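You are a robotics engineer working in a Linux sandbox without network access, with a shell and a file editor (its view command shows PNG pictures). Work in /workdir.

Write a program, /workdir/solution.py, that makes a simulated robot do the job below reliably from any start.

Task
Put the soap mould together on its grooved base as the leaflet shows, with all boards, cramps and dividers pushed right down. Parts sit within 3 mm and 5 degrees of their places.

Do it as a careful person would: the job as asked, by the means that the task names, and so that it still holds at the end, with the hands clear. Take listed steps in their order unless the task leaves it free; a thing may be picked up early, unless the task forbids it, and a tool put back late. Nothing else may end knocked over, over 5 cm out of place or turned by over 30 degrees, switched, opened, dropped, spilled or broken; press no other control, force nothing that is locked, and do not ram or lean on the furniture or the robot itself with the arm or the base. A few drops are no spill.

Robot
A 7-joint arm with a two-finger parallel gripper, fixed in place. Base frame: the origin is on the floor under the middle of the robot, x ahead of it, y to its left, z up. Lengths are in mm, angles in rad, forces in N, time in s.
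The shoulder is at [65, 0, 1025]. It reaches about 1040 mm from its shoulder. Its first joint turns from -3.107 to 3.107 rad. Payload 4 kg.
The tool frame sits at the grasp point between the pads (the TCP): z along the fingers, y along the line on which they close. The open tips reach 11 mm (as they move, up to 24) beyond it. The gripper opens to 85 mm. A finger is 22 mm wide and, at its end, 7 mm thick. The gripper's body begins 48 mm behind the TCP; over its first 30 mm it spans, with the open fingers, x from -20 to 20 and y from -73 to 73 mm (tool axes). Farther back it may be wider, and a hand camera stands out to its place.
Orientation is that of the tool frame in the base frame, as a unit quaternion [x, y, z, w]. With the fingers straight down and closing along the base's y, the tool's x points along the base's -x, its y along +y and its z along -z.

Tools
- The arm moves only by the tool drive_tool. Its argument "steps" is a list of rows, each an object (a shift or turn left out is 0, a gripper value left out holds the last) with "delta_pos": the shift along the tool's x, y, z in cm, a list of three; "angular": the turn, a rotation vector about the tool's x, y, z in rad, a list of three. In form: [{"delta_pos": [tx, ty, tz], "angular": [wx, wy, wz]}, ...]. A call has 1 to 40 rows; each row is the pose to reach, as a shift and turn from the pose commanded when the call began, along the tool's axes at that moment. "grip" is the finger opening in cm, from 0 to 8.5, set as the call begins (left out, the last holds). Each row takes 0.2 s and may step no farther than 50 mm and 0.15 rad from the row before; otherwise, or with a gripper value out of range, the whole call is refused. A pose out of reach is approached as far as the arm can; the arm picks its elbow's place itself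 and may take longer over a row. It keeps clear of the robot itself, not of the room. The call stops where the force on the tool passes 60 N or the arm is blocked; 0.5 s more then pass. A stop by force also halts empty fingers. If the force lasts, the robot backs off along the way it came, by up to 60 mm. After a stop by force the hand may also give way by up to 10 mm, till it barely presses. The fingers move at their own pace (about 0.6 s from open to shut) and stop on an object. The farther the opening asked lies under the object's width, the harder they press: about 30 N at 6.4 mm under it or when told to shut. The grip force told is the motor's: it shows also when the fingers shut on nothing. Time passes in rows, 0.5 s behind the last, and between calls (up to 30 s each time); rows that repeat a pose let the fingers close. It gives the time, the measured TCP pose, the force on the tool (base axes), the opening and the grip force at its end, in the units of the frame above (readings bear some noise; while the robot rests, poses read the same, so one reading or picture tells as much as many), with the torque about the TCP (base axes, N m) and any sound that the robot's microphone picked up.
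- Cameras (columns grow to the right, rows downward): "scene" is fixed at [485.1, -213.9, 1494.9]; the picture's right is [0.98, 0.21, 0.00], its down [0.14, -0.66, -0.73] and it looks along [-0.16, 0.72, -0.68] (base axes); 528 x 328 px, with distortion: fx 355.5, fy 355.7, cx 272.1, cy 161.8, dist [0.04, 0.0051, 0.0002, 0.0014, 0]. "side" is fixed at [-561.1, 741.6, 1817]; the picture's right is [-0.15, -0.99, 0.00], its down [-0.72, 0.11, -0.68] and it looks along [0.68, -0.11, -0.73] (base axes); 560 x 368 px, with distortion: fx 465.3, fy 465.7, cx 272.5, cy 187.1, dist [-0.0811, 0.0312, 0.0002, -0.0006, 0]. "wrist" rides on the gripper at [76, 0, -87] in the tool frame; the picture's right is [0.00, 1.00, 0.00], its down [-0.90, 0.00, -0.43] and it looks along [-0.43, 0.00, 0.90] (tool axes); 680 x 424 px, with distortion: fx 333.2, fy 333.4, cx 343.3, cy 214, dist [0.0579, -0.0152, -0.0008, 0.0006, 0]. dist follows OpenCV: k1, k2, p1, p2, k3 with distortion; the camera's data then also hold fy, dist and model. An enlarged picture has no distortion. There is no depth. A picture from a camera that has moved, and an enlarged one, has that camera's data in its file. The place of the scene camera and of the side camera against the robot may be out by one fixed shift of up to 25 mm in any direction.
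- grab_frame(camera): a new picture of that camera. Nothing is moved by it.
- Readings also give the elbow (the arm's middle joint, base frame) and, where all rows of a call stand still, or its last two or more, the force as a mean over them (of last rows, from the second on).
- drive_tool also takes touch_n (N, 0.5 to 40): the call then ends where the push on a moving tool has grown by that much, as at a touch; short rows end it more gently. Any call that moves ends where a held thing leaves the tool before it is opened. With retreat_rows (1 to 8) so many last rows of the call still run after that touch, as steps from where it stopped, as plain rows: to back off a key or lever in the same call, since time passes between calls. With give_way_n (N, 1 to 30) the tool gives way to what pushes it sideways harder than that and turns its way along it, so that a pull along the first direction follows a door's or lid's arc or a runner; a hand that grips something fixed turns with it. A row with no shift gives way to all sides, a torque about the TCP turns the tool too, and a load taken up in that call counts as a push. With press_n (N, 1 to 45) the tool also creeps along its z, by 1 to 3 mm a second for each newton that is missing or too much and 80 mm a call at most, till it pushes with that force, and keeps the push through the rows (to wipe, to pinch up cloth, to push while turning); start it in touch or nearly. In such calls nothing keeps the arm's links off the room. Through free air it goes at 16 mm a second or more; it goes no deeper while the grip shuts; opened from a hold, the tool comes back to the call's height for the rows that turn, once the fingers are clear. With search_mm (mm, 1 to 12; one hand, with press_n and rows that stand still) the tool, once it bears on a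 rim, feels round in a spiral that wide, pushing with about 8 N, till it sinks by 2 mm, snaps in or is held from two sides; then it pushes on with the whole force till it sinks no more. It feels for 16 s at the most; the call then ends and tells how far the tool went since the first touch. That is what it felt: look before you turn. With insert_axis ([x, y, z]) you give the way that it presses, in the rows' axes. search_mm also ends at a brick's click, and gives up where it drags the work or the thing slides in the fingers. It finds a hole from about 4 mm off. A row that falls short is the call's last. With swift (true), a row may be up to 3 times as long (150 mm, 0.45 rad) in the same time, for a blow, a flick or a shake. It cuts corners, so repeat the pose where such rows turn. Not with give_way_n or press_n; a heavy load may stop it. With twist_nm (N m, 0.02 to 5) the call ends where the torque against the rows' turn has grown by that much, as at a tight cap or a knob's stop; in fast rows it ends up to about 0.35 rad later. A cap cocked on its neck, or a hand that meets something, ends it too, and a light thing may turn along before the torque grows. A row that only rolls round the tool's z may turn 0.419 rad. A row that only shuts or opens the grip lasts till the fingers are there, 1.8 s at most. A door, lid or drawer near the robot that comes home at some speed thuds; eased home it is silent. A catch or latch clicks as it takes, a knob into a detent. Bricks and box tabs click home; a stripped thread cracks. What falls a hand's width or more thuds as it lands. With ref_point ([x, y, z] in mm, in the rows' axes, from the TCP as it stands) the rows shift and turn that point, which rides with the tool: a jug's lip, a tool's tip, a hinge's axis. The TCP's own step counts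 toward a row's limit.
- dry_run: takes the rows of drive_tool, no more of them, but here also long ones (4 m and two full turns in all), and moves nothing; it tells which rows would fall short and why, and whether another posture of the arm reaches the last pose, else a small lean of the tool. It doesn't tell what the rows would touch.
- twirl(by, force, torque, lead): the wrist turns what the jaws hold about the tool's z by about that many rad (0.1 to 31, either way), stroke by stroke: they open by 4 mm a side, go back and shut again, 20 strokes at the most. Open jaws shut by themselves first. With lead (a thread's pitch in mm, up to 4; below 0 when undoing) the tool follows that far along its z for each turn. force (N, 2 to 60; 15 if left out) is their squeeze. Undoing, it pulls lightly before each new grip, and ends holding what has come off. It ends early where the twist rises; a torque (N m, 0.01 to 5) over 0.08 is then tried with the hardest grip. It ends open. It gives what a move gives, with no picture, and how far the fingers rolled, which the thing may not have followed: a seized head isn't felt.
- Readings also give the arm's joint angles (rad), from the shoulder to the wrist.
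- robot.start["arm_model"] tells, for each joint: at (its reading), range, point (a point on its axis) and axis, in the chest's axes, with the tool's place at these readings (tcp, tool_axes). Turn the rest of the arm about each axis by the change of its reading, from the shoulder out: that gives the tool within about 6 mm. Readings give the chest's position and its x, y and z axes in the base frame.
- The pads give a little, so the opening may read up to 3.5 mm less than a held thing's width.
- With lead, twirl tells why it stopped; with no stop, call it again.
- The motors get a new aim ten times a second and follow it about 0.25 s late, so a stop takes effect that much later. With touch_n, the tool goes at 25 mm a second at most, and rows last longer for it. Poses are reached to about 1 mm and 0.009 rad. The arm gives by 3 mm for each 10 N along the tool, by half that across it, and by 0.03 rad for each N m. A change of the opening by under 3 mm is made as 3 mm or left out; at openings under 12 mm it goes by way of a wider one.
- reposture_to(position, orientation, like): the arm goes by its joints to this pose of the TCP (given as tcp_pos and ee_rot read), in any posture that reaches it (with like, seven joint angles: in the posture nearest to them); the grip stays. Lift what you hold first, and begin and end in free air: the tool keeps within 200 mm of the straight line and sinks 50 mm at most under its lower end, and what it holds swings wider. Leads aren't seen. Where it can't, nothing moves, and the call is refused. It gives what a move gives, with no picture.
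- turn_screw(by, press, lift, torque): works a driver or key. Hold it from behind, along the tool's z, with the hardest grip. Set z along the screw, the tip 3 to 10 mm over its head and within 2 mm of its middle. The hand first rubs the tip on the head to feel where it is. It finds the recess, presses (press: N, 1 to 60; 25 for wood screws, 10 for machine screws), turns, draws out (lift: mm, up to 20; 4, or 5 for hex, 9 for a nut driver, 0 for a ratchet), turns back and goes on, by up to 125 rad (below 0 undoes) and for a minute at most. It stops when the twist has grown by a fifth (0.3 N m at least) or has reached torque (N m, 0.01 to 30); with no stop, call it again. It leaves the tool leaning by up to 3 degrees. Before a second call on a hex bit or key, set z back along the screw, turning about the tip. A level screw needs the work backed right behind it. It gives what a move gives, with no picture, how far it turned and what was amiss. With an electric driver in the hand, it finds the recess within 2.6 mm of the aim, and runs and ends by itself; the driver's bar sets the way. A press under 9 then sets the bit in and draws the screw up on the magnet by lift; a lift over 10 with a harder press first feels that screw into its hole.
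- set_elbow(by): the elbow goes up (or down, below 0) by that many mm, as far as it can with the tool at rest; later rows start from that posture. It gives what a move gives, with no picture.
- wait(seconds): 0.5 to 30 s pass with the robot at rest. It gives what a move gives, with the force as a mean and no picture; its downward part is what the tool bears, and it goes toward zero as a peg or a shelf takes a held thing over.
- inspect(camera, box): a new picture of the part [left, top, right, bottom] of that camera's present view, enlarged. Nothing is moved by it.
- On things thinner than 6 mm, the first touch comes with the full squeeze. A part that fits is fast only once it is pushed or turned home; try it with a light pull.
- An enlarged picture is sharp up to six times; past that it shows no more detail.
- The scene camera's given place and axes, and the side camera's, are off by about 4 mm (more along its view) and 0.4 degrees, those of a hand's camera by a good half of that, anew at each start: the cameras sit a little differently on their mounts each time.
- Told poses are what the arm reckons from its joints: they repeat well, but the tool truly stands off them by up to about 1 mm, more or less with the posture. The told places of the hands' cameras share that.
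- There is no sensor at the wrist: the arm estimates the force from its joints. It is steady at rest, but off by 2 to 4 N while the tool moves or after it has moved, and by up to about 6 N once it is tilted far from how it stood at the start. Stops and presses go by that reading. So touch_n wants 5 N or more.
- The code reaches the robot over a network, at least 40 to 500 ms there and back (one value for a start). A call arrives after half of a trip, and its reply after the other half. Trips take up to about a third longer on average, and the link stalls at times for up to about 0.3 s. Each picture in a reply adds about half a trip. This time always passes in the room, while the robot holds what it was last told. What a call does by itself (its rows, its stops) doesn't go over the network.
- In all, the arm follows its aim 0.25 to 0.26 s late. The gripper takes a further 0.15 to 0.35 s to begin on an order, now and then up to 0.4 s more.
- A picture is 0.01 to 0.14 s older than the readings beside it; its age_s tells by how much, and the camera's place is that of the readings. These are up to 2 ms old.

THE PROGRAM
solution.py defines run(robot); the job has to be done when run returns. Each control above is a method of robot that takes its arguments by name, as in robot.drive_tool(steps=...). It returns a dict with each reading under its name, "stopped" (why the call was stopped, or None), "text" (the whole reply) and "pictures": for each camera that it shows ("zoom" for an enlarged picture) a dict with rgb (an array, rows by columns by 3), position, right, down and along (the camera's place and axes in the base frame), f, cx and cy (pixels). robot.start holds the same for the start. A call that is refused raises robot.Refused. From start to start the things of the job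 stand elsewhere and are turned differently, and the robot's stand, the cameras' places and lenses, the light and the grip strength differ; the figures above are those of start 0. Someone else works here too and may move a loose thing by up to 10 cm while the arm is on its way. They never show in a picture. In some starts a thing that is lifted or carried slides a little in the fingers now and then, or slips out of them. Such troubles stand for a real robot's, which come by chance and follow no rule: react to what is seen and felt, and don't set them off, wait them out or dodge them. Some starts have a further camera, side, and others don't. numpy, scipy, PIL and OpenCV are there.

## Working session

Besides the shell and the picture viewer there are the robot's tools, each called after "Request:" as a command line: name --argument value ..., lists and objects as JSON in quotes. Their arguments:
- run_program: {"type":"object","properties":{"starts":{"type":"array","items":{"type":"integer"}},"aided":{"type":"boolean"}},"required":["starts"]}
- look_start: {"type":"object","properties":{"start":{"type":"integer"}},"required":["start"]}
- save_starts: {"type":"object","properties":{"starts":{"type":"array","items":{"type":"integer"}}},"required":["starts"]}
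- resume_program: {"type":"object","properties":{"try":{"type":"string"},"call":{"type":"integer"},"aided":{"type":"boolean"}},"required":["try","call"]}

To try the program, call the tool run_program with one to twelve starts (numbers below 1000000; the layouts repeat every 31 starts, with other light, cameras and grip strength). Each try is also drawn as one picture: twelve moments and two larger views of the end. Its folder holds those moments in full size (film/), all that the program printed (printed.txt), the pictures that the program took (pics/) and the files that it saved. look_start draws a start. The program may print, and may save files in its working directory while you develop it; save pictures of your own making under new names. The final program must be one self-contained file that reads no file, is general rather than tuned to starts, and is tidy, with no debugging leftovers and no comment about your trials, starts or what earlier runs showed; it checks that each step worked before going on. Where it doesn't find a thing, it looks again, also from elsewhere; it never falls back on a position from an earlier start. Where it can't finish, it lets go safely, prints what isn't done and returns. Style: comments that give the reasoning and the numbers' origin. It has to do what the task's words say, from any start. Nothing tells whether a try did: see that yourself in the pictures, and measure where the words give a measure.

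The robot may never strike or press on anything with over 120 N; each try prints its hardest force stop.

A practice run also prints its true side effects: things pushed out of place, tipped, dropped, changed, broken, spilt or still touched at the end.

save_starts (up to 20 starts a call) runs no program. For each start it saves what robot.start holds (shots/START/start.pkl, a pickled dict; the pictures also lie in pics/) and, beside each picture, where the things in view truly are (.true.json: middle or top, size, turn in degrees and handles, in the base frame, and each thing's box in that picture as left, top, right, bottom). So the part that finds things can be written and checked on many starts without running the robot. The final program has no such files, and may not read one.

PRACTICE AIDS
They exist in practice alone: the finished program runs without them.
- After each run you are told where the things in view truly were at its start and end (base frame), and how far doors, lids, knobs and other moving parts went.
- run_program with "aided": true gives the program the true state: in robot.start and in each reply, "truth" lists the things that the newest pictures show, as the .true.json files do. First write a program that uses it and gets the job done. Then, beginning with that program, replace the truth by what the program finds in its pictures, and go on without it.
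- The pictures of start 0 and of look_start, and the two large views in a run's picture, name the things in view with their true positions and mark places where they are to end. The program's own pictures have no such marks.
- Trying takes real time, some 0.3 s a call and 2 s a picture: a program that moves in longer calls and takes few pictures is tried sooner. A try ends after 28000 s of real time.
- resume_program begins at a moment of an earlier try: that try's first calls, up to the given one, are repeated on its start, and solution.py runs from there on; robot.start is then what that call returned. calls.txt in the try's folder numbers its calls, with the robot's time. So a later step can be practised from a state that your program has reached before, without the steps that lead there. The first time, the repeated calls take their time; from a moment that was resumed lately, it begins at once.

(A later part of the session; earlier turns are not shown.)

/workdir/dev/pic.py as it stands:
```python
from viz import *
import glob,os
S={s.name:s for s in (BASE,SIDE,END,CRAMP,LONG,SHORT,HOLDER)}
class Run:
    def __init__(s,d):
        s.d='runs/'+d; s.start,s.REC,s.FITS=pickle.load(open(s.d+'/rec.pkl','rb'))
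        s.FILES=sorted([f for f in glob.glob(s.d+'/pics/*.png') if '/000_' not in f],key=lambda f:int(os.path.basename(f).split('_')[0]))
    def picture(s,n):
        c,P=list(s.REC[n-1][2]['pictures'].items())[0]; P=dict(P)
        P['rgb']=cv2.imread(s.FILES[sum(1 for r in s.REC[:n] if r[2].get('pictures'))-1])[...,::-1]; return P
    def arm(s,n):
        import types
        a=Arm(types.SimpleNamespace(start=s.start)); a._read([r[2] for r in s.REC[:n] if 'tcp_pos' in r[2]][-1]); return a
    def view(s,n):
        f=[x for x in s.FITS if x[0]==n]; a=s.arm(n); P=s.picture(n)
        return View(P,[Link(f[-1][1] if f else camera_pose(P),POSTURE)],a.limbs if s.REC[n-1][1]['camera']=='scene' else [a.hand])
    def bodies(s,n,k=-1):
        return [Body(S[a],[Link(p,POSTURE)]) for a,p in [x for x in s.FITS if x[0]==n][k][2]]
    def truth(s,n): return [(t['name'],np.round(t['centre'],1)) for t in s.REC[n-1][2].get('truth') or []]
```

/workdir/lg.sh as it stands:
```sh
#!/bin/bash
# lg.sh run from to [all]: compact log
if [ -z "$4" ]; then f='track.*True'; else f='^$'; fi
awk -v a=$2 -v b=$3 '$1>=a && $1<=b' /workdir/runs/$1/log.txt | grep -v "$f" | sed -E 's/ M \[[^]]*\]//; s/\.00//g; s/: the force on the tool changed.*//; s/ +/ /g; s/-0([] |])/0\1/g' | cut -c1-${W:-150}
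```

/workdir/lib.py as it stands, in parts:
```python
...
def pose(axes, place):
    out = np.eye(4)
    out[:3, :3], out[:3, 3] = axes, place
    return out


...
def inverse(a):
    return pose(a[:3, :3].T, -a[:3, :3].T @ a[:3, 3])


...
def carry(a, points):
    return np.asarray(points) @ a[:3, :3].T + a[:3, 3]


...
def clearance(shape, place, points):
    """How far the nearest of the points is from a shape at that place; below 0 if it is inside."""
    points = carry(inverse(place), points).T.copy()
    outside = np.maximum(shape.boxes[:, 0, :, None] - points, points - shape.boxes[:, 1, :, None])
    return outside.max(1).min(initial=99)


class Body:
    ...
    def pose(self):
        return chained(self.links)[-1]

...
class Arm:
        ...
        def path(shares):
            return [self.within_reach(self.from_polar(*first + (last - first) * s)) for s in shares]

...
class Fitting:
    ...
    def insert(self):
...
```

Request:
run_program --starts '[110,112,113,114,115,116,117,118,119,120]'

```text
start 110: the program ran to its end; ended at 698 s after 488 calls; force stops 0; side effects: none; picture: runs/041_start110/film.png
truly, at the start (base frame, mm): grooved mould base middle [612.0, 78.0, 748.0], turned -93.0 degrees; long mould side middle [601.0, 297.0, 768.0], turned -5.0 degrees; short mould end middle [479.0, 452.0, 764.0], turned 88.0 degrees; dark wooden cramp middle [483.0, 60.0, 759.0], turned 5.0 degrees; long mould side middle [615.0, 371.0, 768.0], turned 2.0 degrees; short mould end middle [627.0, 491.0, 764.0], turned -53.0 degrees; dark wooden cramp middle [417.0, 172.0, 759.0], turned 14.0 degrees; long white divider middle [535.0, -186.0, 780.0], turned 6.0 degrees; short white divider middle [540.0, -231.0, 780.0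], turned -84.0 degrees; short white divider middle [545.0, -276.0, 780.0], turned -84.0 degrees; short white divider middle [550.0, -321.0, 780.0], turned -84.0 degrees; divider holder middle [542.0, -253.0, 752.0], turned -84.0 degrees
truly, at the end (base frame, mm): grooved mould base middle [612.0, 78.0, 748.0], turned -93.0 degrees; long mould side middle [674.0, 76.0, 783.0], turned 88.0 degrees; short mould end middle [607.0, -45.0, 786.0], turned 88.0 degrees; dark wooden cramp middle [619.0, 225.0, 804.0], turned -92.0 degrees; long mould side middle [551.0, 81.0, 783.0], turned -93.0 degrees; short mould end middle [618.0, 201.0, 786.0], turned -92.0 degrees; dark wooden cramp middle [606.0, -69.0, 804.0], turned 88.0 degrees; long white divider middle [535.0, -186.0, 780.0], turned 6.0 degrees; short white divider middle [540.0, -231.0, 780.0], turned -84.0 degrees; short white divider middle [545.0, -276.0, 780.0], turned -84.0 degrees; short white divider middle [550.0, -321.0, 780.0], turned -84.0 degrees; divider holder middle [542.0, -253.0, 752.0], turned -84.0 degrees
real 709 s ['159:DROP cramp 0.24', '189:row 8: held thing left tool; commanded p', '254:drag', '296:down0', '324:down2', '355:DROP cramp 0.33', '394:down0', '421:down2']

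start 112: the program ran to its end; ended at 792 s after 498 calls; force stops 0; side effects: none; picture: runs/041_start112/film.png
truly, at the start (base frame, mm): grooved mould base middle [653.0, 120.0, 753.0], turned -88.0 degrees; long mould side middle [587.0, 345.0, 773.0], turned 1.0 degrees; short mould end middle [414.0, 459.0, 769.0], turned 176.0 degrees; dark wooden cramp middle [440.0, 90.0, 764.0], turned -167.0 degrees; long mould side middle [623.0, 406.0, 773.0], turned 3.0 degrees; short mould end middle [605.0, 504.0, 769.0], turned 115.0 degrees; dark wooden cramp middle [487.0, 188.0, 764.0], turned -176.0 degrees; long white divider middle [633.0, -122.0, 785.0], turned 6.0 degrees; short white divider middle [638.0, -167.0, 785.0], turned -84.0 degrees; short white divider middle [642.0, -211.0, 785.0], turned -84.0 degrees; short white divider middle [647.0, -256.0, 785.0], turned -84.0 degrees
truly, at the end (base frame, mm): grooved mould base middle [653.0, 120.0, 753.0], turned -88.0 degrees; long mould side middle [591.0, 118.0, 788.0], turned -88.0 degrees; short mould end middle [649.0, 243.0, 791.0], turned -88.0 degrees; dark wooden cramp middle [658.0, -27.0, 809.0], turned 92.0 degrees; long mould side middle [715.0, 122.0, 788.0], turned 92.0 degrees; short mould end middle [657.0, -2.0, 791.0], turned 92.0 degrees; dark wooden cramp middle [649.0, 267.0, 809.0], turned -88.0 degrees; long white divider middle [633.0, -122.0, 785.0], turned 6.0 degrees; short white divider middle [638.0, -167.0, 785.0], turned -84.0 degrees; short white divider middle [642.0, -211.0, 785.0], turned -84.0 degrees; short white divider middle [647.0, -256.0, 785.0], turned -84.0 degrees; divider holder middle [640.0, -189.0, 757.0], turned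 -84.0 degrees
real 792 s ['153:DROP cramp 0.44', '203:DROP cramp 0.25', '259:fingers met something beside cramp', '306:down0', '332:down2', '401:down0', '428:down2']

start 113: the program ran to its end; ended at 804 s after 475 calls; force stops 0; side effects: none; picture: runs/041_start113/film.png
truly, at the start (base frame, mm): grooved mould base middle [319.0, 541.0, 759.0], turned -37.0 degrees; long mould side middle [103.0, 626.0, 779.0], turned 48.0 degrees; short mould end middle [63.0, 849.0, 775.0], turned -51.0 degrees; dark wooden cramp middle [273.0, 328.0, 770.0], turned -119.0 degrees; long mould side middle [62.0, 670.0, 779.0], turned 57.0 degrees; short mould end middle [-61.0, 691.0, 775.0], turned 147.0 degrees; dark wooden cramp middle [150.0, 487.0, 770.0], turned 40.0 degrees; long white divider middle [482.0, 309.0, 791.0], turned 73.0 degrees; short white divider middle [525.0, 295.0, 791.0], turned -17.0 degrees; short white divider middle [568.0, 282.0, 791.0], turned -17.0 degrees; short white divider middle [611.0, 269.0, 791.0], turned -17.0 degrees
truly, at the end (base frame, mm): grooved mould base middle [319.0, 541.0, 759.0], turned -37.0 degrees; long mould side middle [282.0, 491.0, 794.0], turned -37.0 degrees; short mould end middle [221.0, 614.0, 797.0], turned -37.0 degrees; dark wooden cramp middle [201.0, 629.0, 815.0], turned -37.0 degrees; long mould side middle [356.0, 591.0, 794.0], turned 143.0 degrees; short mould end middle [418.0, 467.0, 797.0], turned 143.0 degrees; dark wooden cramp middle [437.0, 453.0, 815.0], turned 143.0 degrees; long white divider middle [482.0, 309.0, 791.0], turned 73.0 degrees; short white divider middle [525.0, 295.0, 791.0], turned -17.0 degrees; short white divider middle [568.0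, 282.0, 791.0], turned -17.0 degrees; short white divider middle [611.0, 269.0, 791.0], turned -17.0 degrees; divider holder middle [547.0, 289.0, 763.0], turned -17.0 degrees; leaflet middle [551.0, 713.0, 881.0], turned -55.0 degrees
real 756 s ['168:DROP cramp 0.16', "188:row 1: arm was blocked (arm near robot's", '228:DROP cramp 0.51', '232:arm falls short', '276:down0', '302:down2', '373:down0', '400:down2']

start 114: the program ran to its end; ended at 674 s after 449 calls; force stops 0; side effects: none; picture: runs/041_start114/film.png
truly, at the start (base frame, mm): grooved mould base middle [520.0, 460.0, 748.0], turned 134.0 degrees; long mould side middle [289.0, 540.0, 768.0], turned 45.0 degrees; short mould end middle [158.0, 568.0, 764.0], turned 118.0 degrees; dark wooden cramp middle [389.0, 180.0, 759.0], turned 40.0 degrees; long mould side middle [285.0, 596.0, 768.0], turned 42.0 degrees; short mould end middle [302.0, 777.0, 764.0], turned -19.0 degrees; dark wooden cramp middle [345.0, 350.0, 759.0], turned 148.0 degrees; long white divider middle [640.0, 240.0, 780.0], turned 48.0 degrees; short white divider middle [673.0, 210.0, 780.0], turned -42.0 degrees; short white divider middle [707.0, 180.0, 780.0], turned -42.0 degrees; short white divider middle [741.0, 150.0, 780.0], turned -42.0 degrees
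truly, at the end (base frame, mm): grooved mould base middle [520.0, 460.0, 748.0], turned 134.0 degrees; long mould side middle [565.0, 503.0, 783.0], turned 134.0 degrees; short mould end middle [606.0, 372.0, 786.0], turned 134.0 degrees; dark wooden cramp middle [418.0, 566.0, 804.0], turned 134.0 degrees; long mould side middle [476.0, 417.0, 783.0], turned -46.0 degrees; short mould end middle [434.0, 548.0, 786.0], turned -46.0 degrees; dark wooden cramp middle [623.0, 355.0, 804.0], turned -46.0 degrees; long white divider middle [642.0, 240.0, 780.0], turned 48.0 degrees; short white divider middle [674.0, 210.0, 780.0], turned -42.0 degrees; short white divider middle [707.0, 180.0, 780.0], turned -42.0 degrees; short white divider middle [741.0, 150.0, 780.0], turned -42.0 degrees; divider holder middle [691.0, 195.0, 752.0], turned -42.0 degrees; leaflet middle [759.0, 540.0, 869.0], turned -54.0 degrees
real 743 s ['177:DROP cramp 0.24', '217:DROP cramp 0.47', '263:down0', '289:down2', '354:down0', '381:down2']

start 115: the program ran to its end; ended at 995 s after 565 calls; force stops 0; side effects: none; picture: runs/041_start115/film.png
truly, at the start (base frame, mm): grooved mould base middle [417.0, 486.0, 747.0], turned -36.0 degrees; long mould side middle [219.0, 615.0, 767.0], turned 50.0 degrees; short mould end middle [67.0, 619.0, 763.0], turned -1.0 degrees; dark wooden cramp middle [438.0, 285.0, 758.0], turned 57.0 degrees; long mould side middle [209.0, 662.0, 767.0], turned 52.0 degrees; short mould end middle [117.0, 729.0, 763.0], turned -142.0 degrees; dark wooden cramp middle [278.0, 382.0, 758.0], turned -139.0 degrees; long white divider middle [678.0, 348.0, 779.0], turned 33.0 degrees; short white divider middle [702.0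, 310.0, 779.0], turned -57.0 degrees; short white divider middle [726.0, 273.0, 779.0], turned -57.0 degrees; short white divider middle [750.0, 235.0, 779.0], turned -57.0 degrees
truly, at the end (base frame, mm): grooved mould base middle [417.0, 486.0, 747.0], turned -36.0 degrees; long mould side middle [454.0, 536.0, 782.0], turned 144.0 degrees; short mould end middle [318.0, 558.0, 785.0], turned -36.0 degrees; dark wooden cramp middle [538.0, 401.0, 803.0], turned -36.0 degrees; long mould side middle [382.0, 436.0, 782.0], turned -36.0 degrees; short mould end middle [518.0, 415.0, 785.0], turned 144.0 degrees; dark wooden cramp middle [298.0, 572.0, 803.0], turned -35.0 degrees; long white divider middle [678.0, 348.0, 779.0], turned 33.0 degrees; short white divider middle [702.0, 310.0, 779.0], turned -57.0 degrees; short white divider middle [726.0, 273.0, 779.0], turned -57.0 degrees; short white divider middle [750.0, 235.0, 779.0], turned -57.0 degrees; divider holder middle [714.0, 291.0, 751.0], turned -57.0 degrees
real 928 s ['151:DROP cramp 0.50', '198:drag', '284:down0', '285:row 7: held thing left tool; commanded p', '325:down0', '326:row 8: held thing left tool; commanded p', '366:down0', '393:down2', '424:DROP cramp 0.47', '464:down0', '490:down2']

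start 116: the program ran to its end; ended at 1214 s after 815 calls; force stops 0; side effects: none; picture: runs/041_start116/film.png
truly, at the start (base frame, mm): grooved mould base middle [419.0, 379.0, 756.0], turned -53.0 degrees; long mould side middle [281.0, 546.0, 776.0], turned 39.0 degrees; short mould end middle [98.0, 593.0, 772.0], turned -49.0 degrees; dark wooden cramp middle [416.0, 142.0, 767.0], turned 42.0 degrees; long mould side middle [257.0, 626.0, 776.0], turned 38.0 degrees; short mould end middle [166.0, 738.0, 772.0], turned 10.0 degrees; dark wooden cramp middle [299.0, 214.0, 767.0], turned 43.0 degrees; long white divider middle [630.0, 171.0, 788.0], turned 36.0 degrees; short white divider middle [657.0, 134.0, 788.0], turned -54.0 degrees; short white divider middle [683.0, 98.0, 788.0], turned -54.0 degrees; short white divider middle [710.0, 62.0, 788.0], turned -54.0 degrees; leaflet middle [639.0, 615.0, 877.0], turned -60.0 degrees
truly, at the end (base frame, mm): grooved mould base middle [420.0, 379.0, 756.0], turned -53.0 degrees; long mould side middle [469.0, 416.0, 791.0], turned 127.0 degrees; short mould end middle [494.0, 281.0, 794.0], turned 127.0 degrees; dark wooden cramp middle [509.0, 262.0, 812.0], turned 127.0 degrees; long mould side middle [371.0, 341.0, 791.0], turned -53.0 degrees; short mould end middle [346.0, 477.0, 794.0], turned -53.0 degrees; dark wooden cramp middle [331.0, 496.0, 812.0], turned 127.0 degrees; long white divider middle [630.0, 171.0, 788.0], turned 36.0 degrees; short white divider middle [657.0, 134.0, 788.0], turned -54.0 degrees; short white divider middle [683.0, 98.0, 788.0], turned -54.0 degrees; short white divider middle [710.0, 62.0, 788.0], turned -54.0 degrees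; divider holder middle [670.0, 116.0, 760.0], turned -54.0 degrees
real 1144 s ['142:row 9: held thing left tool; commanded p', '164:arm falls short', '202:down0', '228:down2', '237:short end is not in fingers', '318:DROP cramp 0.30', '340:arm falls short', '380:DROP cramp 0.43', '446:down0', '474:down2', '556:down0', '583:down2', '584:row 31: held thing left tool; commanded ', '623:down0', '624:row 4: held thing left tool; commanded p', '664:down0', '665:row 39: held thing left tool; commanded ', '703:down0', '730:down2']

start 117: the program ran to its end; ended at 539 s after 385 calls; force stops 0; side effects: none; picture: runs/041_start117/film.png
truly, at the start (base frame, mm): grooved mould base middle [593.0, 86.0, 757.0], turned -88.0 degrees; long mould side middle [632.0, 299.0, 777.0], turned 0.0 degrees; short mould end middle [412.0, 515.0, 774.0], turned 58.0 degrees; dark wooden cramp middle [424.0, -57.0, 768.0], turned -33.0 degrees; long mould side middle [517.0, 358.0, 777.0], turned 4.0 degrees; short mould end middle [526.0, 504.0, 774.0], turned 44.0 degrees; dark wooden cramp middle [436.0, 224.0, 768.0], turned 6.0 degrees; long white divider middle [519.0, -186.0, 789.0], turned -11.0 degrees; short white divider middle [510.0, -230.0, 789.0], turned -101.0 degrees; short white divider middle [502.0, -274.0, 789.0], turned -101.0 degrees; short white divider middle [493.0, -318.0, 789.0], turned -101.0 degrees; divider holder middle [506.0, -252.0, 761.0], turned -101.0 degrees
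truly, at the end (base frame, mm): grooved mould base middle [593.0, 86.0, 757.0], turned -88.0 degrees; long mould side middle [531.0, 83.0, 792.0], turned -88.0 degrees; short mould end middle [588.0, 209.0, 796.0], turned -88.0 degrees; dark wooden cramp middle [599.0, -61.0, 813.0], turned 92.0 degrees; long mould side middle [655.0, 89.0, 792.0], turned 92.0 degrees; short mould end middle [598.0, -37.0, 796.0], turned 92.0 degrees; dark wooden cramp middle [588.0, 233.0, 813.0], turned -88.0 degrees; long white divider middle [519.0, -186.0, 789.0], turned -11.0 degrees; short white divider middle [510.0, -230.0, 789.0], turned -101.0 degrees; short white divider middle [502.0, -274.0, 789.0], turned -101.0 degrees; short white divider middle [493.0, -318.0, 789.0], turned -101.0 degrees; divider holder middle [506.0, -252.0, 761.0], turned -101.0 degrees; leaflet middle [846.0, 65.0, 879.0], turned -88.0 degrees
real 585 s ['174:DROP cramp 0.35', '254:DROP cramp 0.47', '293:down0', '318:down2']

start 118: the program ran to its end; ended at 954 s after 608 calls; force stops 0; side effects: none; picture: runs/041_start118/film.png
truly, at the start (base frame, mm): grooved mould base middle [416.0, 463.0, 750.0], turned -39.0 degrees; long mould side middle [258.0, 603.0, 771.0], turned 48.0 degrees; short mould end middle [90.0, 681.0, 767.0], turned 56.0 degrees; dark wooden cramp middle [410.0, 276.0, 761.0], turned 52.0 degrees; long mould side middle [199.0, 601.0, 771.0], turned 51.0 degrees; short mould end middle [204.0, 759.0, 767.0], turned -37.0 degrees; dark wooden cramp middle [217.0, 376.0, 761.0], turned 58.0 degrees; long white divider middle [569.0, 246.0, 782.0], turned 64.0 degrees; short white divider middle [610.0, 226.0, 782.0], turned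 -26.0 degrees; short white divider middle [650.0, 206.0, 782.0], turned -26.0 degrees; short white divider middle [690.0, 186.0, 782.0], turned -26.0 degrees
truly, at the end (base frame, mm): grooved mould base middle [416.0, 463.0, 750.0], turned -39.0 degrees; long mould side middle [454.0, 511.0, 786.0], turned 141.0 degrees; short mould end middle [320.0, 540.0, 789.0], turned -38.0 degrees; dark wooden cramp middle [301.0, 555.0, 807.0], turned 142.0 degrees; long mould side middle [377.0, 414.0, 785.0], turned -39.0 degrees; short mould end middle [512.0, 386.0, 789.0], turned 142.0 degrees; dark wooden cramp middle [531.0, 371.0, 807.0], turned 142.0 degrees; long white divider middle [569.0, 246.0, 782.0], turned 64.0 degrees; short white divider middle [610.0, 226.0, 782.0], turned -26.0 degrees; short white divider middle [650.0, 206.0, 782.0], turned -26.0 degrees; short white divider middle [690.0, 186.0, 782.0], turned -26.0 degrees; divider holder middle [630.0, 216.0, 754.0], turned -26.0 degrees
real 886 s ['98:row 19: held thing left tool; commanded ', '128:row 10: held thing left tool; commanded ', '217:DROP cramp 0.29', '297:DROP cramp 0.33', '336:down0', '362:down2', '363:row 39: held thing left tool; commanded ', '402:down0', '428:down2', '437:cramp is not in fingers', '477:down0', '478:row 35: held thing left tool; commanded ', '517:down0', '543:down2']

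start 119: the program ran to its end; ended at 768 s after 528 calls; force stops 0; side effects: none; picture: runs/041_start119/film.png
truly, at the start (base frame, mm): grooved mould base middle [556.0, 137.0, 746.0], turned -82.0 degrees; long mould side middle [544.0, 360.0, 766.0], turned 5.0 degrees; short mould end middle [392.0, 430.0, 763.0], turned -86.0 degrees; dark wooden cramp middle [404.0, -5.0, 757.0], turned 16.0 degrees; long mould side middle [525.0, 411.0, 766.0], turned 6.0 degrees; short mould end middle [415.0, 525.0, 763.0], turned 160.0 degrees; dark wooden cramp middle [380.0, 185.0, 757.0], turned 5.0 degrees; long white divider middle [527.0, -161.0, 778.0], turned -16.0 degrees; short white divider middle [515.0, -205.0, 778.0], turned -106.0 degrees; short white divider middle [503.0, -248.0, 778.0], turned -106.0 degrees; short white divider middle [491.0, -291.0, 778.0], turned -106.0 degrees
truly, at the end (base frame, mm): grooved mould base middle [556.0, 137.0, 746.0], turned -82.0 degrees; long mould side middle [495.0, 129.0, 781.0], turned -82.0 degrees; short mould end middle [538.0, 259.0, 785.0], turned -82.0 degrees; dark wooden cramp middle [535.0, 283.0, 802.0], turned -82.0 degrees; long mould side middle [617.0, 147.0, 781.0], turned 98.0 degrees; short mould end middle [574.0, 16.0, 785.0], turned 98.0 degrees; dark wooden cramp middle [577.0, -8.0, 802.0], turned 98.0 degrees; long white divider middle [527.0, -161.0, 778.0], turned -16.0 degrees; short white divider middle [515.0, -205.0, 778.0], turned -106.0 degrees; short white divider middle [503.0, -248.0, 778.0], turned -106.0 degrees; short white divider middle [491.0, -291.0, 778.0], turned -106.0 degrees; divider holder middle [509.0, -226.0, 750.0],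 turned -106.0 degrees
real 802 s ['177:ort end@69', '213:DROP cramp 0.42', '275:DROP cramp 0.42', '341:down0', '367:down2', '434:down0', '460:down2']

start 120: the program ran to its end; ended at 654 s after 387 calls; force stops 0; side effects: none; picture: runs/041_start120/film.png
truly, at the start (base frame, mm): grooved mould base middle [472.0, 495.0, 746.0], turned -41.0 degrees; long mould side middle [260.0, 623.0, 767.0], turned 47.0 degrees; short mould end middle [46.0, 598.0, 763.0], turned 55.0 degrees; dark wooden cramp middle [466.0, 262.0, 757.0], turned -139.0 degrees; long mould side middle [208.0, 630.0, 767.0], turned 45.0 degrees; short mould end middle [144.0, 718.0, 763.0], turned -57.0 degrees; dark wooden cramp middle [288.0, 438.0, 757.0], turned 12.0 degrees; long white divider middle [647.0, 302.0, 778.0], turned 69.0 degrees; short white divider middle [689.0, 286.0, 778.0], turned -21.0 degrees; short white divider middle [731.0, 270.0, 778.0], turned -21.0 degrees; short white divider middle [773.0, 254.0, 778.0], turned -21.0 degrees
truly, at the end (base frame, mm): grooved mould base middle [472.0, 496.0, 746.0], turned -41.0 degrees; long mould side middle [513.0, 542.0, 781.0], turned 139.0 degrees; short mould end middle [564.0, 415.0, 785.0], turned 139.0 degrees; dark wooden cramp middle [583.0, 399.0, 803.0], turned -41.0 degrees; long mould side middle [431.0, 449.0, 782.0], turned -41.0 degrees; short mould end middle [380.0, 577.0, 785.0], turned -41.0 degrees; dark wooden cramp middle [362.0, 593.0, 802.0], turned -41.0 degrees; long white divider middle [647.0, 302.0, 778.0], turned 69.0 degrees; short white divider middle [689.0, 286.0, 778.0], turned -21.0 degrees; short white divider middle [731.0, 270.0, 778.0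], turned -21.0 degrees; short white divider middle [773.0, 254.0, 778.0], turned -21.0 degrees; divider holder middle [710.0, 278.0, 750.0], turned -21.0 degrees; leaflet middle [654.0, 676.0, 868.0], turned -48.0 degrees
real 643 s ['167:DROP cramp 0.49', '208:DROP cramp 0.37', '290:down0', '316:down2']
```

```bash
cd /workdir && export W=200; ./lg.sh 041_start113 168 192 all | cut -c1-200; echo; ./lg.sh 041_start113 228 236 all| cut -c1-200; echo; ./lg.sh 041_start116 160 168 all| cut -c1-200; echo;  ./lg.sh 041_start116 570 586 all| cut -c1-200; echo;  ./lg.sh 041_start116 612 626 all| cut -c1-200;
```

```text
 168 264.1 drive [0 0 0|0 0 0]x4 {'grip': 0.0} F [-0.1 -0.2 0.0] w 0.0 
 168 264.1 TROUBLE DROP cramp 0.16
 168 264.1 CAUGHT Trouble DROP cramp 0.16
 169 265.5 drive [0 0 0|0 0 0]x3 F [0.0 -0.2 -0.1] w 0.0 
 170 267.6 drive [0 0 -45|0 0 0]x6 F [-0.2 -0.3 -0.6] w 0.0 
 171 269.4 drive [0.40 0.09 -80.07|1 2 1]x5 F [-0.3 -0.1 0.0] w 0.0 
 172 277.0 drive [-111.14 331.82 -29.30|625 64 -2867]x25 F [0.0 0.2 0.5] w 0.0 
 173 278.4 drive [-3.42 -13.19 -2.85|52 18 -111]x3 F [-0.4 -1.3 1.7] w 0.0 
 175 281.7 drive [-46.41 201.36 -22.10|-215 0 451]x8 F [-0.9 0.7 1.1] w 0.0 
 177 288.3 repos {'position': [13.268876175225405, 416.92972242346605, 1105.2625363982502], 'like': [1.6773121214393494, -0.05286991923158901, 0.0, 1.8180049054793994, -0857757751116499, 0.93119244130
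 178 290.7 drive [-59.01 200.52 4.29|-221 4 450]x8 F [0.0 2.4 0.5] w 0.0 
 180 293.7 drive [-46.38 201.35 -22.28|-216 -3 451]x8 F [1.0 0.4 0.8] w 0.0 
 182 296.9 drive [207.60 0 99.01|0 0 0]x9 F [-0.2 0.3 0.4] w 0.0 
 184 300.4 drive [-71.82 -311.63 -34.07|215 0 -451]x11 F [0.3 0.1 0.5] w 0.0 
 186 304.0 drive [-71.82 -311.47 -34.25|215 0 -451]x11 F [1.2 -0.5 1.4] w 0.0 
 188 305.5 drive [-71.82 -311.30 -34.25|215 0 -451]x11 F [-1.0 0.0 1.7] w 0.0 stopped in row 1: the arm was blocked (arm near the robot's 
 188 305.5 TROUBLE the arm stopped (stopped in row 1: the arm was blocked (arm near the robot's body); the commanded pose is now the measured one)
 188 305.5 CAUGHT Trouble the arm stopped (stopped in row 1: the arm was blocked (arm near the robot's body); the commanded pose is now the measured one)
 189 306.9 drive [0 0 0|0 0 0]x3 F [-1.2 0.1 1.7] w 0.0 
 190 309.0 drive [0 0 -45|0 0 0]x6 F [0.0 0.5 1.2] w 0.0 
 191 313.7 drive [-212.80 -68.04 -56.21|71 2 -152]x9 F [0.9 0.8 0.8] w 0.0 

 228 384.8 drive [0 0 0|0 0 0]x4 {'grip': 0.0} F [0.3 1.5 0.2] w 0.0 
 228 384.8 TROUBLE DROP cramp 0.51
 228 384.8 CAUGHT Trouble DROP cramp 0.51
 229 386.2 drive [0 0 0|0 0 0]x3 F [0.2 1.4 0.4] w 0.0 
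 230 388.3 drive [0 0 -45|0 0 0]x6 F [-0.9 -0.5 0.4] w 0.0 
 231 390.1 drive [-0.42 0.45 -81.33|1 2 -2]x5 F [0.1 1.3 1.1] w 0.0 
 232 398.0 drive [-95.02 -560.68 -29.08|146 429 -654]x19 F [0.2 0.3 0.8] w 0.0 
 232 398.0 TROUBLE the arm falls short
 234 401.3 drive [-46.17 191.36 -20.94|-209 12 439]x8 F [-1.2 0.6 -0.8] w 0.0 
 236 407.6 repos {'position': [3.185835753981005, 416.38573063797793, 1104.221438249824], 'like': [1.7010376568120007, -0.04950062345357653, 0.0, 1.817408282986354, -09036482515355786, 0.9303688864653

 160 200.2 drive [-71.82 -311.63 -34.25|215 0 -451]x11 F [0.6 0.1 1.2] w 0.0 
 162 217.6 drive [103.31 154.96 49.27|-86 0 181]x8 F [-0.5 -0.2 0.1] w 0.0 
 164 222.0 drive [-70.09 -339.30 -33.10|193 0 -406]x11 F [-0.8 -0.4 0.6] w 0.0 
 164 222.0 TROUBLE the arm falls short
 166 224.6 drive [-201.91 -73.62 -97.82|61 -2 -116]x9 F [-0.2 -0.6 0.5] w 0.0 
 168 227.6 drive [-87.77 316.34 -41.53|-258 0 540]x11 F [-0.8 -0.5 -0.1] w 0.0 

 570 876.4 drive [67.69 -0.02 -67.82|0 0 0]x8 F [-1.9 -2.1 -1.7] w 32.0 
 571 879.7 repos {'position': [222000000000006, 525.1000000000003, 1007.1], 'like': [0.8912847979353693, 0.42849030836065327, 0.0, 1.758209981146866, -0.9917140446082718, 0.9070328406302016, 1.8278460
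 572 891.1 drive [-41.27 -55.18 117.89|-1111 13 1112]x38 {'grip': 2.7} F [-1.0 -0.6 2.4] w 26.8 
 574 891.1 track cramp True 0.89/23 0.82/30 [-0.32 0.45 -0.30|-6 -5 -4] top[0.08 -0.01 0.38|0 1 0]
 575 892.9 drive [-25 -0.38 44.82|-7 1 -2]x5 F [-1.3 -0.6 1.7] w 26.8 
 577 892.9 track cramp True 0.90/21 0.89/9 [-0.27 -0.12 -0.25|-1 4 10] top[0.30 -0.05 0.33|1 1 0]
 578 895.1 drive [17.49 0.35 17.97|7 -4 -6]x7 {'touch_n': 10.0} F [-1.7 -1.8 1.8] w 26.8 
 580 895.1 track cramp True 0.88/24 0.78/5 [0.41 0.13 0.70|1 -1 -6] top[0 -0.13 0.06|0 0 0]
 581 897.2 drive [0 0 0|0 0 0]x4 {'grip': 0.0} F [-1.7 -1.8 1.6] w 16.0 
 583 897.2 track cramp held True 0.89/22 0.78/5 [0.21 -0.28 -0.01|0 -1 2] 
 583 897.2 SETDOWN [135.6 590.2 737.0] up [0.0 0.0 1.0] polar [1.4 597.6 787.1 -1.4 0.0 -0.8 0.0]
 584 903.9 drive [47.74 -37.69 -63.98|-4 -1532 587]x38 F [-0.7 -2.6 0.1] w 0.0 stopped in row 31: the held thing left the tool; the command thud
 584 903.9 TROUBLE the arm stopped (stopped in row 31: the held thing left the tool; the commanded pose is now the measured one)
 584 903.9 CAUGHT Trouble the arm stopped (stopped in row 31: the held thing left the tool; the commanded pose is now the measured one)
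 585 905.0 drive [0 0 0|0 0 0]x3 F [-1.4 -2.4 0.3] w 0.0 
 586 906.8 drive [0 0 -45|0 0 0]x6 F [-1.6 -2.7 -0.3] w 0.0 

 612 952.6 drive [-2.71 -181.46 164.76|-696 299 971]x31 {'grip': 3.1} F [-0.6 -1.0 3.0] w 30.8 
 614 952.6 track cramp True 0.76/25 0/0 [-0.38 -0.38 -1.02|-9 -21 2] top[-0.08 -0.08 -0.22|-1 -1 0]
 615 954.4 drive [-38.17 -0.13 55.74|-3 22 -7]x5 F [-0.1 -0.9 3.0] w 30.8 
 617 954.4 track cramp True 0.75/26 0/0 [-0.26 -0.09 0.72|10 7 4] top[-0.14 -0.10 -0.07|0 0 0]
 618 956.8 drive [0.75 0.44 28.46|10 -8 5]x8 {'touch_n': 10.0} F [-1.1 -0.8 2.3] w 30.8 
 620 956.8 track cramp True 0.81/25 0/0 [1.28 -0.34 -1.47|-4 10 -6] top[0.14 -0.18 -0.38|-1 -1 0]
 621 958.8 drive [0 0 0|0 0 0]x4 {'grip': 0.0} F [-0.5 -0.4 1.9] w 20.0 
 623 958.8 track cramp held True 0.83/22 0/0 [-0.24 -0.37 0.01|0 -3 -4] 
 623 958.8 SETDOWN [177.3 600.1 828.8] up [-1.0 0.0 0.0] polar [1.4 572.4 847.2 2.3 0.0 -0.8 0.0]
 624 960.4 drive [137.10 47.03 -160.84|914 -405 -2148]x39 F [-0.4 -0.6 1.3] w 0.0 stopped in row 4: the held thing left the tool; the commande
 624 960.4 TROUBLE the arm stopped (stopped in row 4: the held thing left the tool; the commanded pose is now the measured one)
 624 960.4 CAUGHT Trouble the arm stopped (stopped in row 4: the held thing left the tool; the commanded pose is now the measured one)
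 625 961.5 drive [0 0 0|0 0 0]x3 F [0.0 -0.5 2.1] w 0.0 
 626 963.3 drive [0 0 -45|0 0 0]x6 F [1.0 -0.9 1.5] w 0.0 
```

```bash
cd /workdir && cat src/e_arm.py
```

```text
# ---------------------------------------------------------------------------------------------
# The arm
# ---------------------------------------------------------------------------------------------

class Trouble(Exception):
    """A step didn't go as it should, so what is known of the bench can't be trusted any more."""


class OutOfReach(Trouble):
    """A joint came to its stop, or the arm to the robot's own body."""


DOWN = turn(x=np.pi)    # the fingers down, the camera toward +x
UPPER_ARM, FOREARM, WRIST = 421.0, 314.5, 309.5     # by the arm's model; the last is on to the TCP
REACH = 731.0           # from the shoulder to the wrist, with the elbow all but straight
GIVE = 0.75             # mm by which the tool lags its aim for each newton, as felt in pushes
WIND = 3.2              # the last joint turns 3.05 rad each way, and the elbow's swing adds the rest


class Arm:
    """`pose` is where the tool is, and `aim` where it was told to be. They differ by up to half
    a millimetre and a quarter of a degree in free air, and by what the arm gives in a touch."""

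    def __init__(self, robot):
        self.robot = robot
        first, second = robot.start["arm_model"]["point"][:2]
        self.shoulder = np.add(robot.start["chest position"], (first[0], first[1], second[2]))
        self._read(robot.start)

    def _read(self, reply):
        self.aim = self.pose = pose(Rotation.from_quat(reply["ee_rot"]).as_matrix(), reply["tcp_pos"])
        self.opening, self.force = reply["grip_width"], np.array(reply["ft_force"])
        self.joints, self.elbow = reply["joint angles"], np.array(reply["elbow"])

    @property
    def lag(self):
        """How far the tool is held up by what it pushes on."""
        return self.pose[2, 3] - self.aim[2, 3]

    @property
    def empty(self):
        """Whether the fingers are shut on nothing; on a divider they read 2.5 mm or more."""
        return self.opening < 1.5

    @property
    def hand(self):
        return Body(Hand(self.opening), [Link(self.pose)])

    @property
    def limbs(self):
        """All of the arm that may stand in a fixed camera's view."""
        out = [self.hand]
        for first, last in ((self.shoulder, self.elbow), (self.elbow, carry(self.pose, (0, 0, -WRIST)))):
            axes = Rotation.align_vectors(last - first, (0, 0, 1))[0].as_matrix()
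            out.append(Body(LIMB, [Link(pose(axes, (first + last) / 2) @ shift(z=-LIMB.height / 2))]))
        return out

    def drive(self, goals, opening=None, touch=None, **options):
        """Goes through the poses, one a row. Tells whether a touch of that many newtons ended
        the move; where no touch is expected, a stop is trouble."""
        if opening is not None:
            options["grip"] = float(np.clip(opening, 0, 85)) / 10
        if touch:
            options["touch_n"] = touch
        steps = [difference(self.aim, goal) for goal in goals]
        rows = [{"delta_pos": (step[:3] / 10).tolist(), "angular": step[3:].tolist()} for step in steps]
        reply = self.robot.drive_tool(steps=rows, **options)
        self._read(reply)
        if "out of reach" in reply["text"]:
            raise OutOfReach("the arm falls short")
        if not reply["stopped"]:
            self.aim = goals[-1]
        elif not touch:
            raise Trouble(f"the arm stopped ({reply['stopped']})")
        return bool(reply["stopped"])

    def set_opening(self, opening):
        # The gripper may take 0.75 s to begin, hence the rows that stand still.
        self.drive([self.aim] * 4, opening)

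    def line(self, goal, pace):
        """The rows of a short move in a straight line, at `pace` mm a row."""
        step = difference(self.aim, goal)
        rows = max(np.linalg.norm(step[:3]) / pace, np.linalg.norm(step[3:]) / 0.08, 1)
        count = min(int(np.ceil(rows)), 40)
        return [self.within_reach(self.aim @ offset(step * (i + 1) / count)) for i in range(count)]

    def straight(self, goal, pace, touch=None):
        return self.drive(self.line(goal, pace), touch=touch)

    def ease_off(self):
        """Takes the push off the tool, so that it doesn't spring ahead as the fingers open."""
        if self.lag > 1.5:
            self.straight(shift(z=self.lag) @ self.aim, 5)

    def polar(self, tool):
        """A pose as bearing and distance from the shoulder, height, the hand's turn against the
        bearing (about the last joint's angle) and its two tilts."""
        x, y, _ = tool[:3, 3] - self.shoulder
        quaternion = Rotation.from_matrix((tool @ DOWN)[:3, :3]).as_quat()
        yaw = 2 * np.arctan2(quaternion[2], quaternion[3])
        tilts = difference(turn(z=yaw) @ DOWN, tool)[3:5]
        return np.r_[np.arctan2(y, x), np.hypot(x, y), tool[2, 3], wrap(yaw - np.arctan2(y, x)), tilts]

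    def from_polar(self, bearing, distance, z, yaw=0.0, roll=0.0, pitch=0.0):
        return (shift(*self.shoulder[:2]) @ turn(z=bearing) @ shift(distance, 0, z)
                @ turn(z=yaw) @ DOWN @ turn(roll, pitch))

    def posture(self, tool):
        """The joint angles for a pose, with the elbow straight up."""
        x, y, z = wrist = carry(tool, (0, 0, -WRIST)) - self.shoulder
        span = np.clip(np.linalg.norm(wrist), 200, REACH)
        bend = np.arccos((span ** 2 - UPPER_ARM ** 2 - FOREARM ** 2) / (2 * UPPER_ARM * FOREARM))
        slant = np.arctan2(np.hypot(x, y), z) - np.angle(UPPER_ARM + FOREARM * np.exp(1j * bend))
        hand = turn(y=-slant - bend) @ turn(z=-np.arctan2(y, x)) @ tool
        return np.array([np.arctan2(y, x), slant, 0, bend, np.arctan2(-hand[1, 2], hand[0, 2]),
                         np.arccos(hand[2, 2].clip(-1, 1)), np.arctan2(hand[2, 1], hand[2, 0])])

    def lean(self, tool, hinge):
        """The least turn about the x axis of `hinge` that brings the tool's pose within reach:
        its angle, and the turn as it applies to poses in the base frame."""
        angles = np.outer(np.arange(0, 1.2, 0.004), (1, -1)).ravel()
        wrist, shoulder = carry(inverse(hinge), [carry(tool, (0, 0, -WRIST)), self.shoulder])
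        across = complex(*wrist[1:]) * np.exp(1j * angles) - complex(*shoulder[1:])
        within = np.hypot(abs(across), wrist[0] - shoulder[0]) <= REACH
        angle = angles[within.argmax() if within.any() else -1]
        return angle, hinge @ turn(x=angle) @ inverse(hinge)

    def within_reach(self, tool):
        """The pose itself or, if it is too far or would bend the wrist to its stop at 2.04 rad,
        the same with the fingers leaning outward."""
        hinge = shift(*tool[:3, 3]) @ turn(z=self.polar(tool)[0] + np.pi / 2)
        tool = self.lean(tool, hinge)[1] @ tool
        return hinge @ turn(x=min(1.97 - self.posture(tool)[5], 0)) @ inverse(hinge) @ tool

    def arc(self, first, last):
        """The rows round the shoulder between two poses in polar form."""
        def path(shares):
            return [self.within_reach(self.from_polar(*first + (last - first) * s)) for s in shares]

        marks = path(np.linspace(0, 1, 11))
        legs = np.array([difference(a, b) for a, b in zip(marks, marks[1:])]).reshape(-1, 2, 3)
        # A row may make 50 mm and 0.15 rad; the first and last two are shorter, for a soft ride.
        count = int(np.ceil(10 * (np.linalg.norm(legs, axis=2) / (44, 0.125)).max())) + 2
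        speeds = np.minimum(3, np.minimum(np.arange(count) + 1, count - np.arange(count)))
        return path(np.cumsum(speeds) / speeds.sum())

    def route(self, start, goals):
        """The rows by way of the goals, without winding the last joint through its stop."""
        first, wound = self.polar(start), self.joints[6] + self.joints[4] * np.cos(self.joints[5])
        first[3] = wound + wrap(first[3] - wound)
        for last in map(self.polar, goals):
            nearest = first[3] + wrap(last[3] - first[3])
            if abs(nearest) < max(WIND, abs(first[3]) + 0.05):
                last[3] = nearest
            yield from self.arc(first, last)
            first = last

    def swing(self, *goals, opening=None, lead=()):
        """A move through free air by way of the goals, after the rows `lead`."""
        batch = []
        for row in [*lead, *self.route(lead[-1] if lead else self.pose, goals)]:
            if len(batch) == 39 or batch and np.linalg.norm(difference(self.aim, batch[-1])[3:]) > 2.9:
                self.drive(batch, opening)
                batch = []
            batch.append(row)
        self.drive(batch + batch[-1:], opening)
        # The aim is only reckoned, so it is kept from drifting off.
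        limit = np.array(spread(0.6, 0.005))
        self.aim = self.pose @ offset(np.clip(difference(self.pose, self.aim), -limit, limit))

    def untwist(self):
        """A swung elbow or a flipped shoulder or wrist doesn't come back by itself, and soon brings
        a joint to its stop. This needs 50 mm of free air under the hand."""
        goal = self.within_reach(shift(z=30) @ self.pose)
        if abs(self.joints - self.posture(goal))[:6].max() > 0.9:
            with contextlib.suppress(self.robot.Refused):
                self._read(self.robot.reposture_to(position=goal[:3, 3].tolist(), like=self.posture(goal).tolist(),
                                                   orientation=Rotation.from_matrix(goal[:3, :3]).as_quat().tolist()))
```

```bash
cd /workdir && python3 - <<'E'
import sys; sys.path.insert(0,'dev')
from pic import *
r=Run('041_start113')
for n in list(range(170,200))+[231,232,234,236]:
    x=r.REC[n-1]
    if 'joint angles' in x[2]: print(n,x[0][:5],x[2]['tcp_pos'],x[2]['joint angles'],x[2]['elbow'])
print(r.REC[187][2]['text'][:700]); print(r.REC[231][2]['text'][:900])
r=Run('041_start116'); print(r.REC[163][2]['text'][:900])
E
grep -l "arm was blocked" runs/0[34]*/log.txt; grep -c "falls short" runs/04*/log.txt | grep -v ":0"
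```

```text
170 drive [153.2, 482.7, 965.2] [1.525, 0.501, 0.232, 1.468, -0.119, 1.189, -2.145] [75.1, 203.1, 1393.0]
171 drive [153.9, 482.7, 1045.4] [1.522, 0.447, 0.237, 1.288, -0.103, 1.419, -2.161] [75.1, 183.1, 1403.1]
172 drive [-171.9, 353.1, 1073.5] [1.021, 0.641, -1.885, 1.852, 0.965, 1.285, -1.011] [200.0, 203.1, 1365.9]
173 drive [-181.4, 343.4, 1075.5] [1.014, 0.67, -1.934, 1.873, 0.976, 1.271, -0.927] [208.0, 209.9, 1357.9]
175 drive [13.5, 416.9, 1075.4] [0.56, 0.754, -1.99, 1.874, 1.042, 1.36, -0.988] [308.0, 139.0, 1335.8]
177 repos [13.6, 417.1, 1105.3] [1.604, -0.049, -0.061, 1.812, -0.021, 0.935, 0.026] [66.0, -21.0, 1445.1]
178 drive [218.4, 388.2, 1075.1] [1.316, -0.044, 0.133, 1.909, 0.003, 0.824, 0.005] [61.0, -18.1, 1445.1]
180 drive [385.0, 265.1, 1075.3] [1.038, -0.047, 0.342, 1.908, 0.03, 0.834, -0.023] [55.9, -18.2, 1444.9]
182 drive [563.7, 410.2, 1075.6] [0.923, 0.522, 0.433, 1.196, -0.29, 1.03, 0.19] [192.1, 165.0, 1388.0]
184 drive [304.6, 602.1, 1075.1] [1.346, 0.51, 0.284, 1.194, -0.187, 1.012, 0.117] [112.1, 200.0, 1390.9]
186 drive [-14.2, 645.4, 1074.6] [1.7, 0.51, 0.031, 1.182, -0.019, 1.009, 0.01] [38.8, 203.9, 1392.0]
188 drive [-13.9, 645.4, 1074.5] [1.698, 0.51, 0.03, 1.182, -0.021, 1.009, 0.01] [38.8, 203.9, 1392.0]
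189 drive [-13.9, 645.4, 1074.5] [1.7, 0.51, 0.03, 1.182, -0.021, 1.009, 0.01] [38.8, 203.9, 1392.0]
190 drive [-11.8, 626.2, 1115.5] [1.696, 0.45, 0.024, 1.147, -0.014, 1.103, 0.005] [42.0, 183.2, 1402.9]
191 drive [-55.7, 403.9, 1074.8] [0.367, 0.194, -1.655, 1.869, 0.328, 0.866, -0.295] [133.9, 15.0, 1439.0]
193 repos [-56.3, 403.9, 1104.6] [1.759, -0.047, -0.084, 1.813, -0.007, 0.934, 0.009] [69.3, -19.0, 1445.0]
194 drive [153.0, 409.1, 1074.1] [1.459, -0.037, 0.117, 1.902, -0.005, 0.834, 0.012] [63.9, -15.0, 1444.9]
196 drive [337.8, 314.3, 1074.7] [1.175, -0.044, 0.318, 1.904, 0.024, 0.838, -0.023] [58.9, -17.0, 1445.0]
198 drive [453.5, 143.3, 1074.7] [0.897, -0.058, 0.522, 1.915, 0.054, 0.834, -0.051] [52.2, -20.0, 1445.0]
231 drive [374.0, 416.5, 1044.8] [1.004, 0.522, 0.148, 1.164, -0.075, 1.464, 0.675] [178.1, 175.0, 1389.0]
232 drive [-182.2, 345.5, 1075.8] [0.977, 0.613, -1.878, 1.854, 0.894, 1.203, -0.833] [204.1, 189.0, 1372.9]
234 drive [3.3, 416.3, 1074.3] [0.524, 0.665, -1.925, 1.873, 0.96, 1.25, -0.908] [288.0, 115.1, 1360.0]
236 repos [3.3, 416.8, 1104.7] [1.618, -0.047, -0.073, 1.812, -0.017, 0.934, 0.023] [66.1, -20.3, 1445.1]
time_s: 305.5
tcp_pos: [-13.9, 645.4, 1074.5]
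ee_rot: [0.651, 0.727, 0.146, -0.164]
ft_force: [-1.0, 0.0, 1.7]
moment: [-0.24, -0.3, -0.02]
grip_width: 0.0
gripper_force: 20.0
joint angles: [1.698, 0.51, 0.03, 1.182, -0.021, 1.009, 0.01]
elbow: [38.8, 203.9, 1392.0]
joints allow a turn about the tool's z of: [0.0, -3.491]
chest position: [0.0, -0.1, 1024.9]
chest axes: [[1.0, 0.0, 0.0], [0.0, 1.0, 0.0], [0.0, 0.0, 1.0]]
stops so far: 1
stopped in row 1: the arm was blocked (arm near the robot's body); the commanded pose is now the measured one
time_s: 398.0
tcp_pos: [-182.2, 345.5, 1075.8]
ee_rot: [0.446, 0.869, 0.097, -0.192]
ft_force: [0.2, 0.3, 0.8]
moment: [-0.03, -0.08, 0.06]
grip_width: 0.0
gripper_force: 19.9
joint angles: [0.977, 0.613, -1.878, 1.854, 0.894, 1.203, -0.833]
elbow: [204.1, 189.0, 1372.9]
out of reach, approached as far as the arm can: row 18 (row 18: the arm would meet the robot's body; short by 10.0 mm and 0.017 rad)
joints allow a turn about the tool's z of: [0.0, -4.189]
chest position: [0.0, -0.1, 1024.9]
chest axes: [[1.0, 0.0, 0.0], [0.0, 1.0, 0.0], [0.0, 0.0, 1.0]]
stops so far: 1
time_s: 222.0
tcp_pos: [-283.4, 699.8, 1074.3]
ee_rot: [0.515, 0.828, 0.119, -0.187]
ft_force: [-0.8, -0.4, 0.6]
moment: [-0.16, -0.12, -0.15]
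grip_width: 0.0
gripper_force: 25.5
joint angles: [1.904, 1.044, -1.044, 0.316, 0.995, 1.48, -0.155]
elbow: [-49.9, 344.0, 1240.9]
out of reach, approached as far as the arm can: row 9 (row 9: the arm would meet the robot's body; short by 10.0 mm and 0.017 rad)
joints allow a turn about the tool's z of: [1.222, -3.142]
chest position: [0.1, -0.0, 1024.9]
chest axes: [[1.0, 0.0001, 0.0], [-0.0001, 1.0, 0.0], [0.0, 0.0, 1.0]]
runs/038_start10/log.txt
runs/041_start113/log.txt
runs/041_start113/log.txt:1
runs/041_start116/log.txt:2
```

```bash
cd /workdir && cat > dev/slips.py <<'E'
import sys; sys.path.insert(0,'dev')
from pic import *
for d in sorted(glob.glob('runs/'+sys.argv[1])):
    if 'left the tool' not in open(d+'/log.txt').read(): continue
    r=Run(d[5:])
    for n,x in enumerate(r.REC,1):
        if 'left the tool' in (x[2].get('stopped') or ''):
            f=[f for f in r.FITS if f[0]<n][-1]; name,p=f[2][-1]
            a0,a1=r.arm(f[0]),r.arm(n); now=a1.pose@inverse(a0.pose)@p; level=f[2][0][1][2,3]
            pts=carry(now,S[name].outline)
            gap=min((clearance(S[a],q,pts),a) for a,q in f[2][:-1])
            tips=carry(inverse(p),carry(a0.pose,(0,0,24)))
            print(d[5:],n,name,x[2]['stopped'][11:17],'of',len(x[1]['steps']),'low %.0f'%(pts[:,2].min()-level),'gap %.0f %s'%gap,'tilt %.2f'%np.arccos(-a1.pose[2,2]),'tips',tips.round(),'w0',a0.opening,'moved %.0f'%np.linalg.norm((a1.pose-a0.pose)[:2,3]))
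E
python3 dev/slips.py '04[01]_*'; python3 dev/slips.py '03[3-9]_*'
```

```text
040_start105 118 short end row 6: of 25 low 95 gap 99 base tilt 0.30 tips [ 0. -0. 28.] w0 14.1 moved 1
040_start110 201 cramp row 11 of 28 low 131 gap 54 long side tilt 0.00 tips [10.  0. 28.] w0 15.8 moved 13
040_start110 242 cramp row 4: of 39 low 39 gap 46 base tilt 0.78 tips [-0. -0. 34.] w0 20.1 moved 0
041_start110 189 cramp row 8: of 26 low 111 gap 39 long side tilt 0.00 tips [13.  0. 30.] w0 15.8 moved 1
041_start115 285 cramp row 7: of 39 low 110 gap 38 long side tilt 0.78 tips [-1. -2. 34.] w0 20.0 moved 1
041_start115 326 cramp row 8: of 39 low 165 gap 75 cramp tilt 0.78 tips [-22.   2.  34.] w0 20.0 moved 0
041_start116 142 short end row 9: of 23 low 117 gap 99 base tilt 0.15 tips [-0. -0. 28.] w0 14.0 moved 1
041_start116 237 short end row 22 of 25 low 31 gap 93 base tilt 0.79 tips [ 1. -0. 33.] w0 14.0 moved 1
041_start116 584 cramp row 31 of 38 low 171 gap 99 base tilt 0.56 tips [-0.  0. 33.] w0 16.0 moved 38
041_start116 624 cramp row 4: of 39 low 36 gap 52 base tilt 0.80 tips [-1. -3. 34.] w0 20.0 moved 1
041_start116 665 cramp row 39 of 39 low 145 gap 99 base tilt 0.00 tips [-3. -3. 34.] w0 20.0 moved 49
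041_start118 98 short end row 19 of 28 low 119 gap 41 long side tilt 0.01 tips [ 0. -0. 27.] w0 14.0 moved 192
041_start118 128 short end row 10 of 21 low 118 gap 41 long side tilt 0.00 tips [ 1.  0. 27.] w0 14.0 moved 9
041_start118 363 cramp row 39 of 39 low 162 gap 99 base tilt 0.78 tips [-1. -0. 33.] w0 16.0 moved 80
041_start118 437 cramp row 5: of 25 low 106 gap 99 base tilt 0.78 tips [-1.  0. 33.] w0 16.0 moved 1
041_start118 478 cramp row 35 of 39 low 135 gap 99 base tilt 0.00 tips [-45.   1.  34.] w0 20.0 moved 61
035_start0 38 long side row 25 of 29 low 112 gap 68 cramp tilt 0.01 tips [-42.  -1.  34.] w0 14.1 moved 179
035_start12 235 cramp row 6: of 39 low 89 gap 12 long side tilt 0.42 tips [-0. -2. 34.] w0 20.0 moved 0
036_start15 840 holder row 2: of 4 low -2 gap -1 short divider tilt 0.88 tips [-139.  -25.   16.] w0 81.9 moved 2
036_start15 877 holder row 4: of 4 low 10 gap 7 short divider tilt 0.45 tips [-163.  -16.   10.] w0 81.9 moved 4
036_start6 320 holder row 3: of 8 low 3 gap -2 long divider tilt 0.81 tips [-150.   37.   88.] w0 15.7 moved 1
036_start6 640 short divider row 5: of 39 low 76 gap 46 holder tilt 0.78 tips [ 9.  2. 35.] w0 70.0 moved 0
036_start6 760 short divider row 4: of 18 low 35 gap 29 holder tilt 0.01 tips [ 0.  9. 35.] w0 70.0 moved 0
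037_start10 95 short end row 9: of 26 low 119 gap 80 short end tilt 0.00 tips [ 1.  1. 27.] w0 14.1 moved 12
037_start10 300 short end row 13 of 14 low 130 gap 85 long side tilt 0.01 tips [  1. -11.  28.] w0 54.8 moved 1
037_start10 776 short end row 11 of 14 low 129 gap 86 long side tilt 0.00 tips [-0. -8. 27.] w0 54.8 moved 1
037_start10 1186 short end row 7: of 14 low 88 gap 70 base tilt 0.00 tips [ 0. -8. 27.] w0 54.8 moved 1
037_start10 2123 short end row 8: of 14 low 108 gap 86 long side tilt 0.00 tips [-0. -8. 27.] w0 55.2 moved 1
037_start10 2500 short end row 5: of 14 low 41 gap 70 base tilt 0.01 tips [ 0. -7. 27.] w0 54.8 moved 0
038_start22 237 short end row 12 of 39 low 119 gap 68 short end tilt 0.50 tips [37.  0. 28.] w0 13.9 moved 1
038_start27 329 short end row 9: of 32 low 119 gap 97 base tilt 0.02 tips [ 1.  0. 27.] w0 14.0 moved 2
038_start28 363 short end row 7: of 34 low 106 gap 99 base tilt 0.30 tips [-9.  0. 30.] w0 14.0 moved 1
038_start29 127 short end row 7: of 26 low 114 gap 59 short end tilt 0.01 tips [ 0.  1. 27.] w0 14.0 moved 0
039_start31 51 long side row 5: of 7 low 53 gap 25 long side tilt 0.01 tips [-41.  -0.  32.] w0 14.1 moved 1
039_start31 104 long side row 5: of 5 low 60 gap 18 cramp tilt 0.01 tips [-40.  -0.  33.] w0 14.1 moved 0
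039_start37 117 long side row 12 of 39 low 225 gap 99 base tilt 0.73 tips [44.  1. 31.] w0 61.9 moved 1
```

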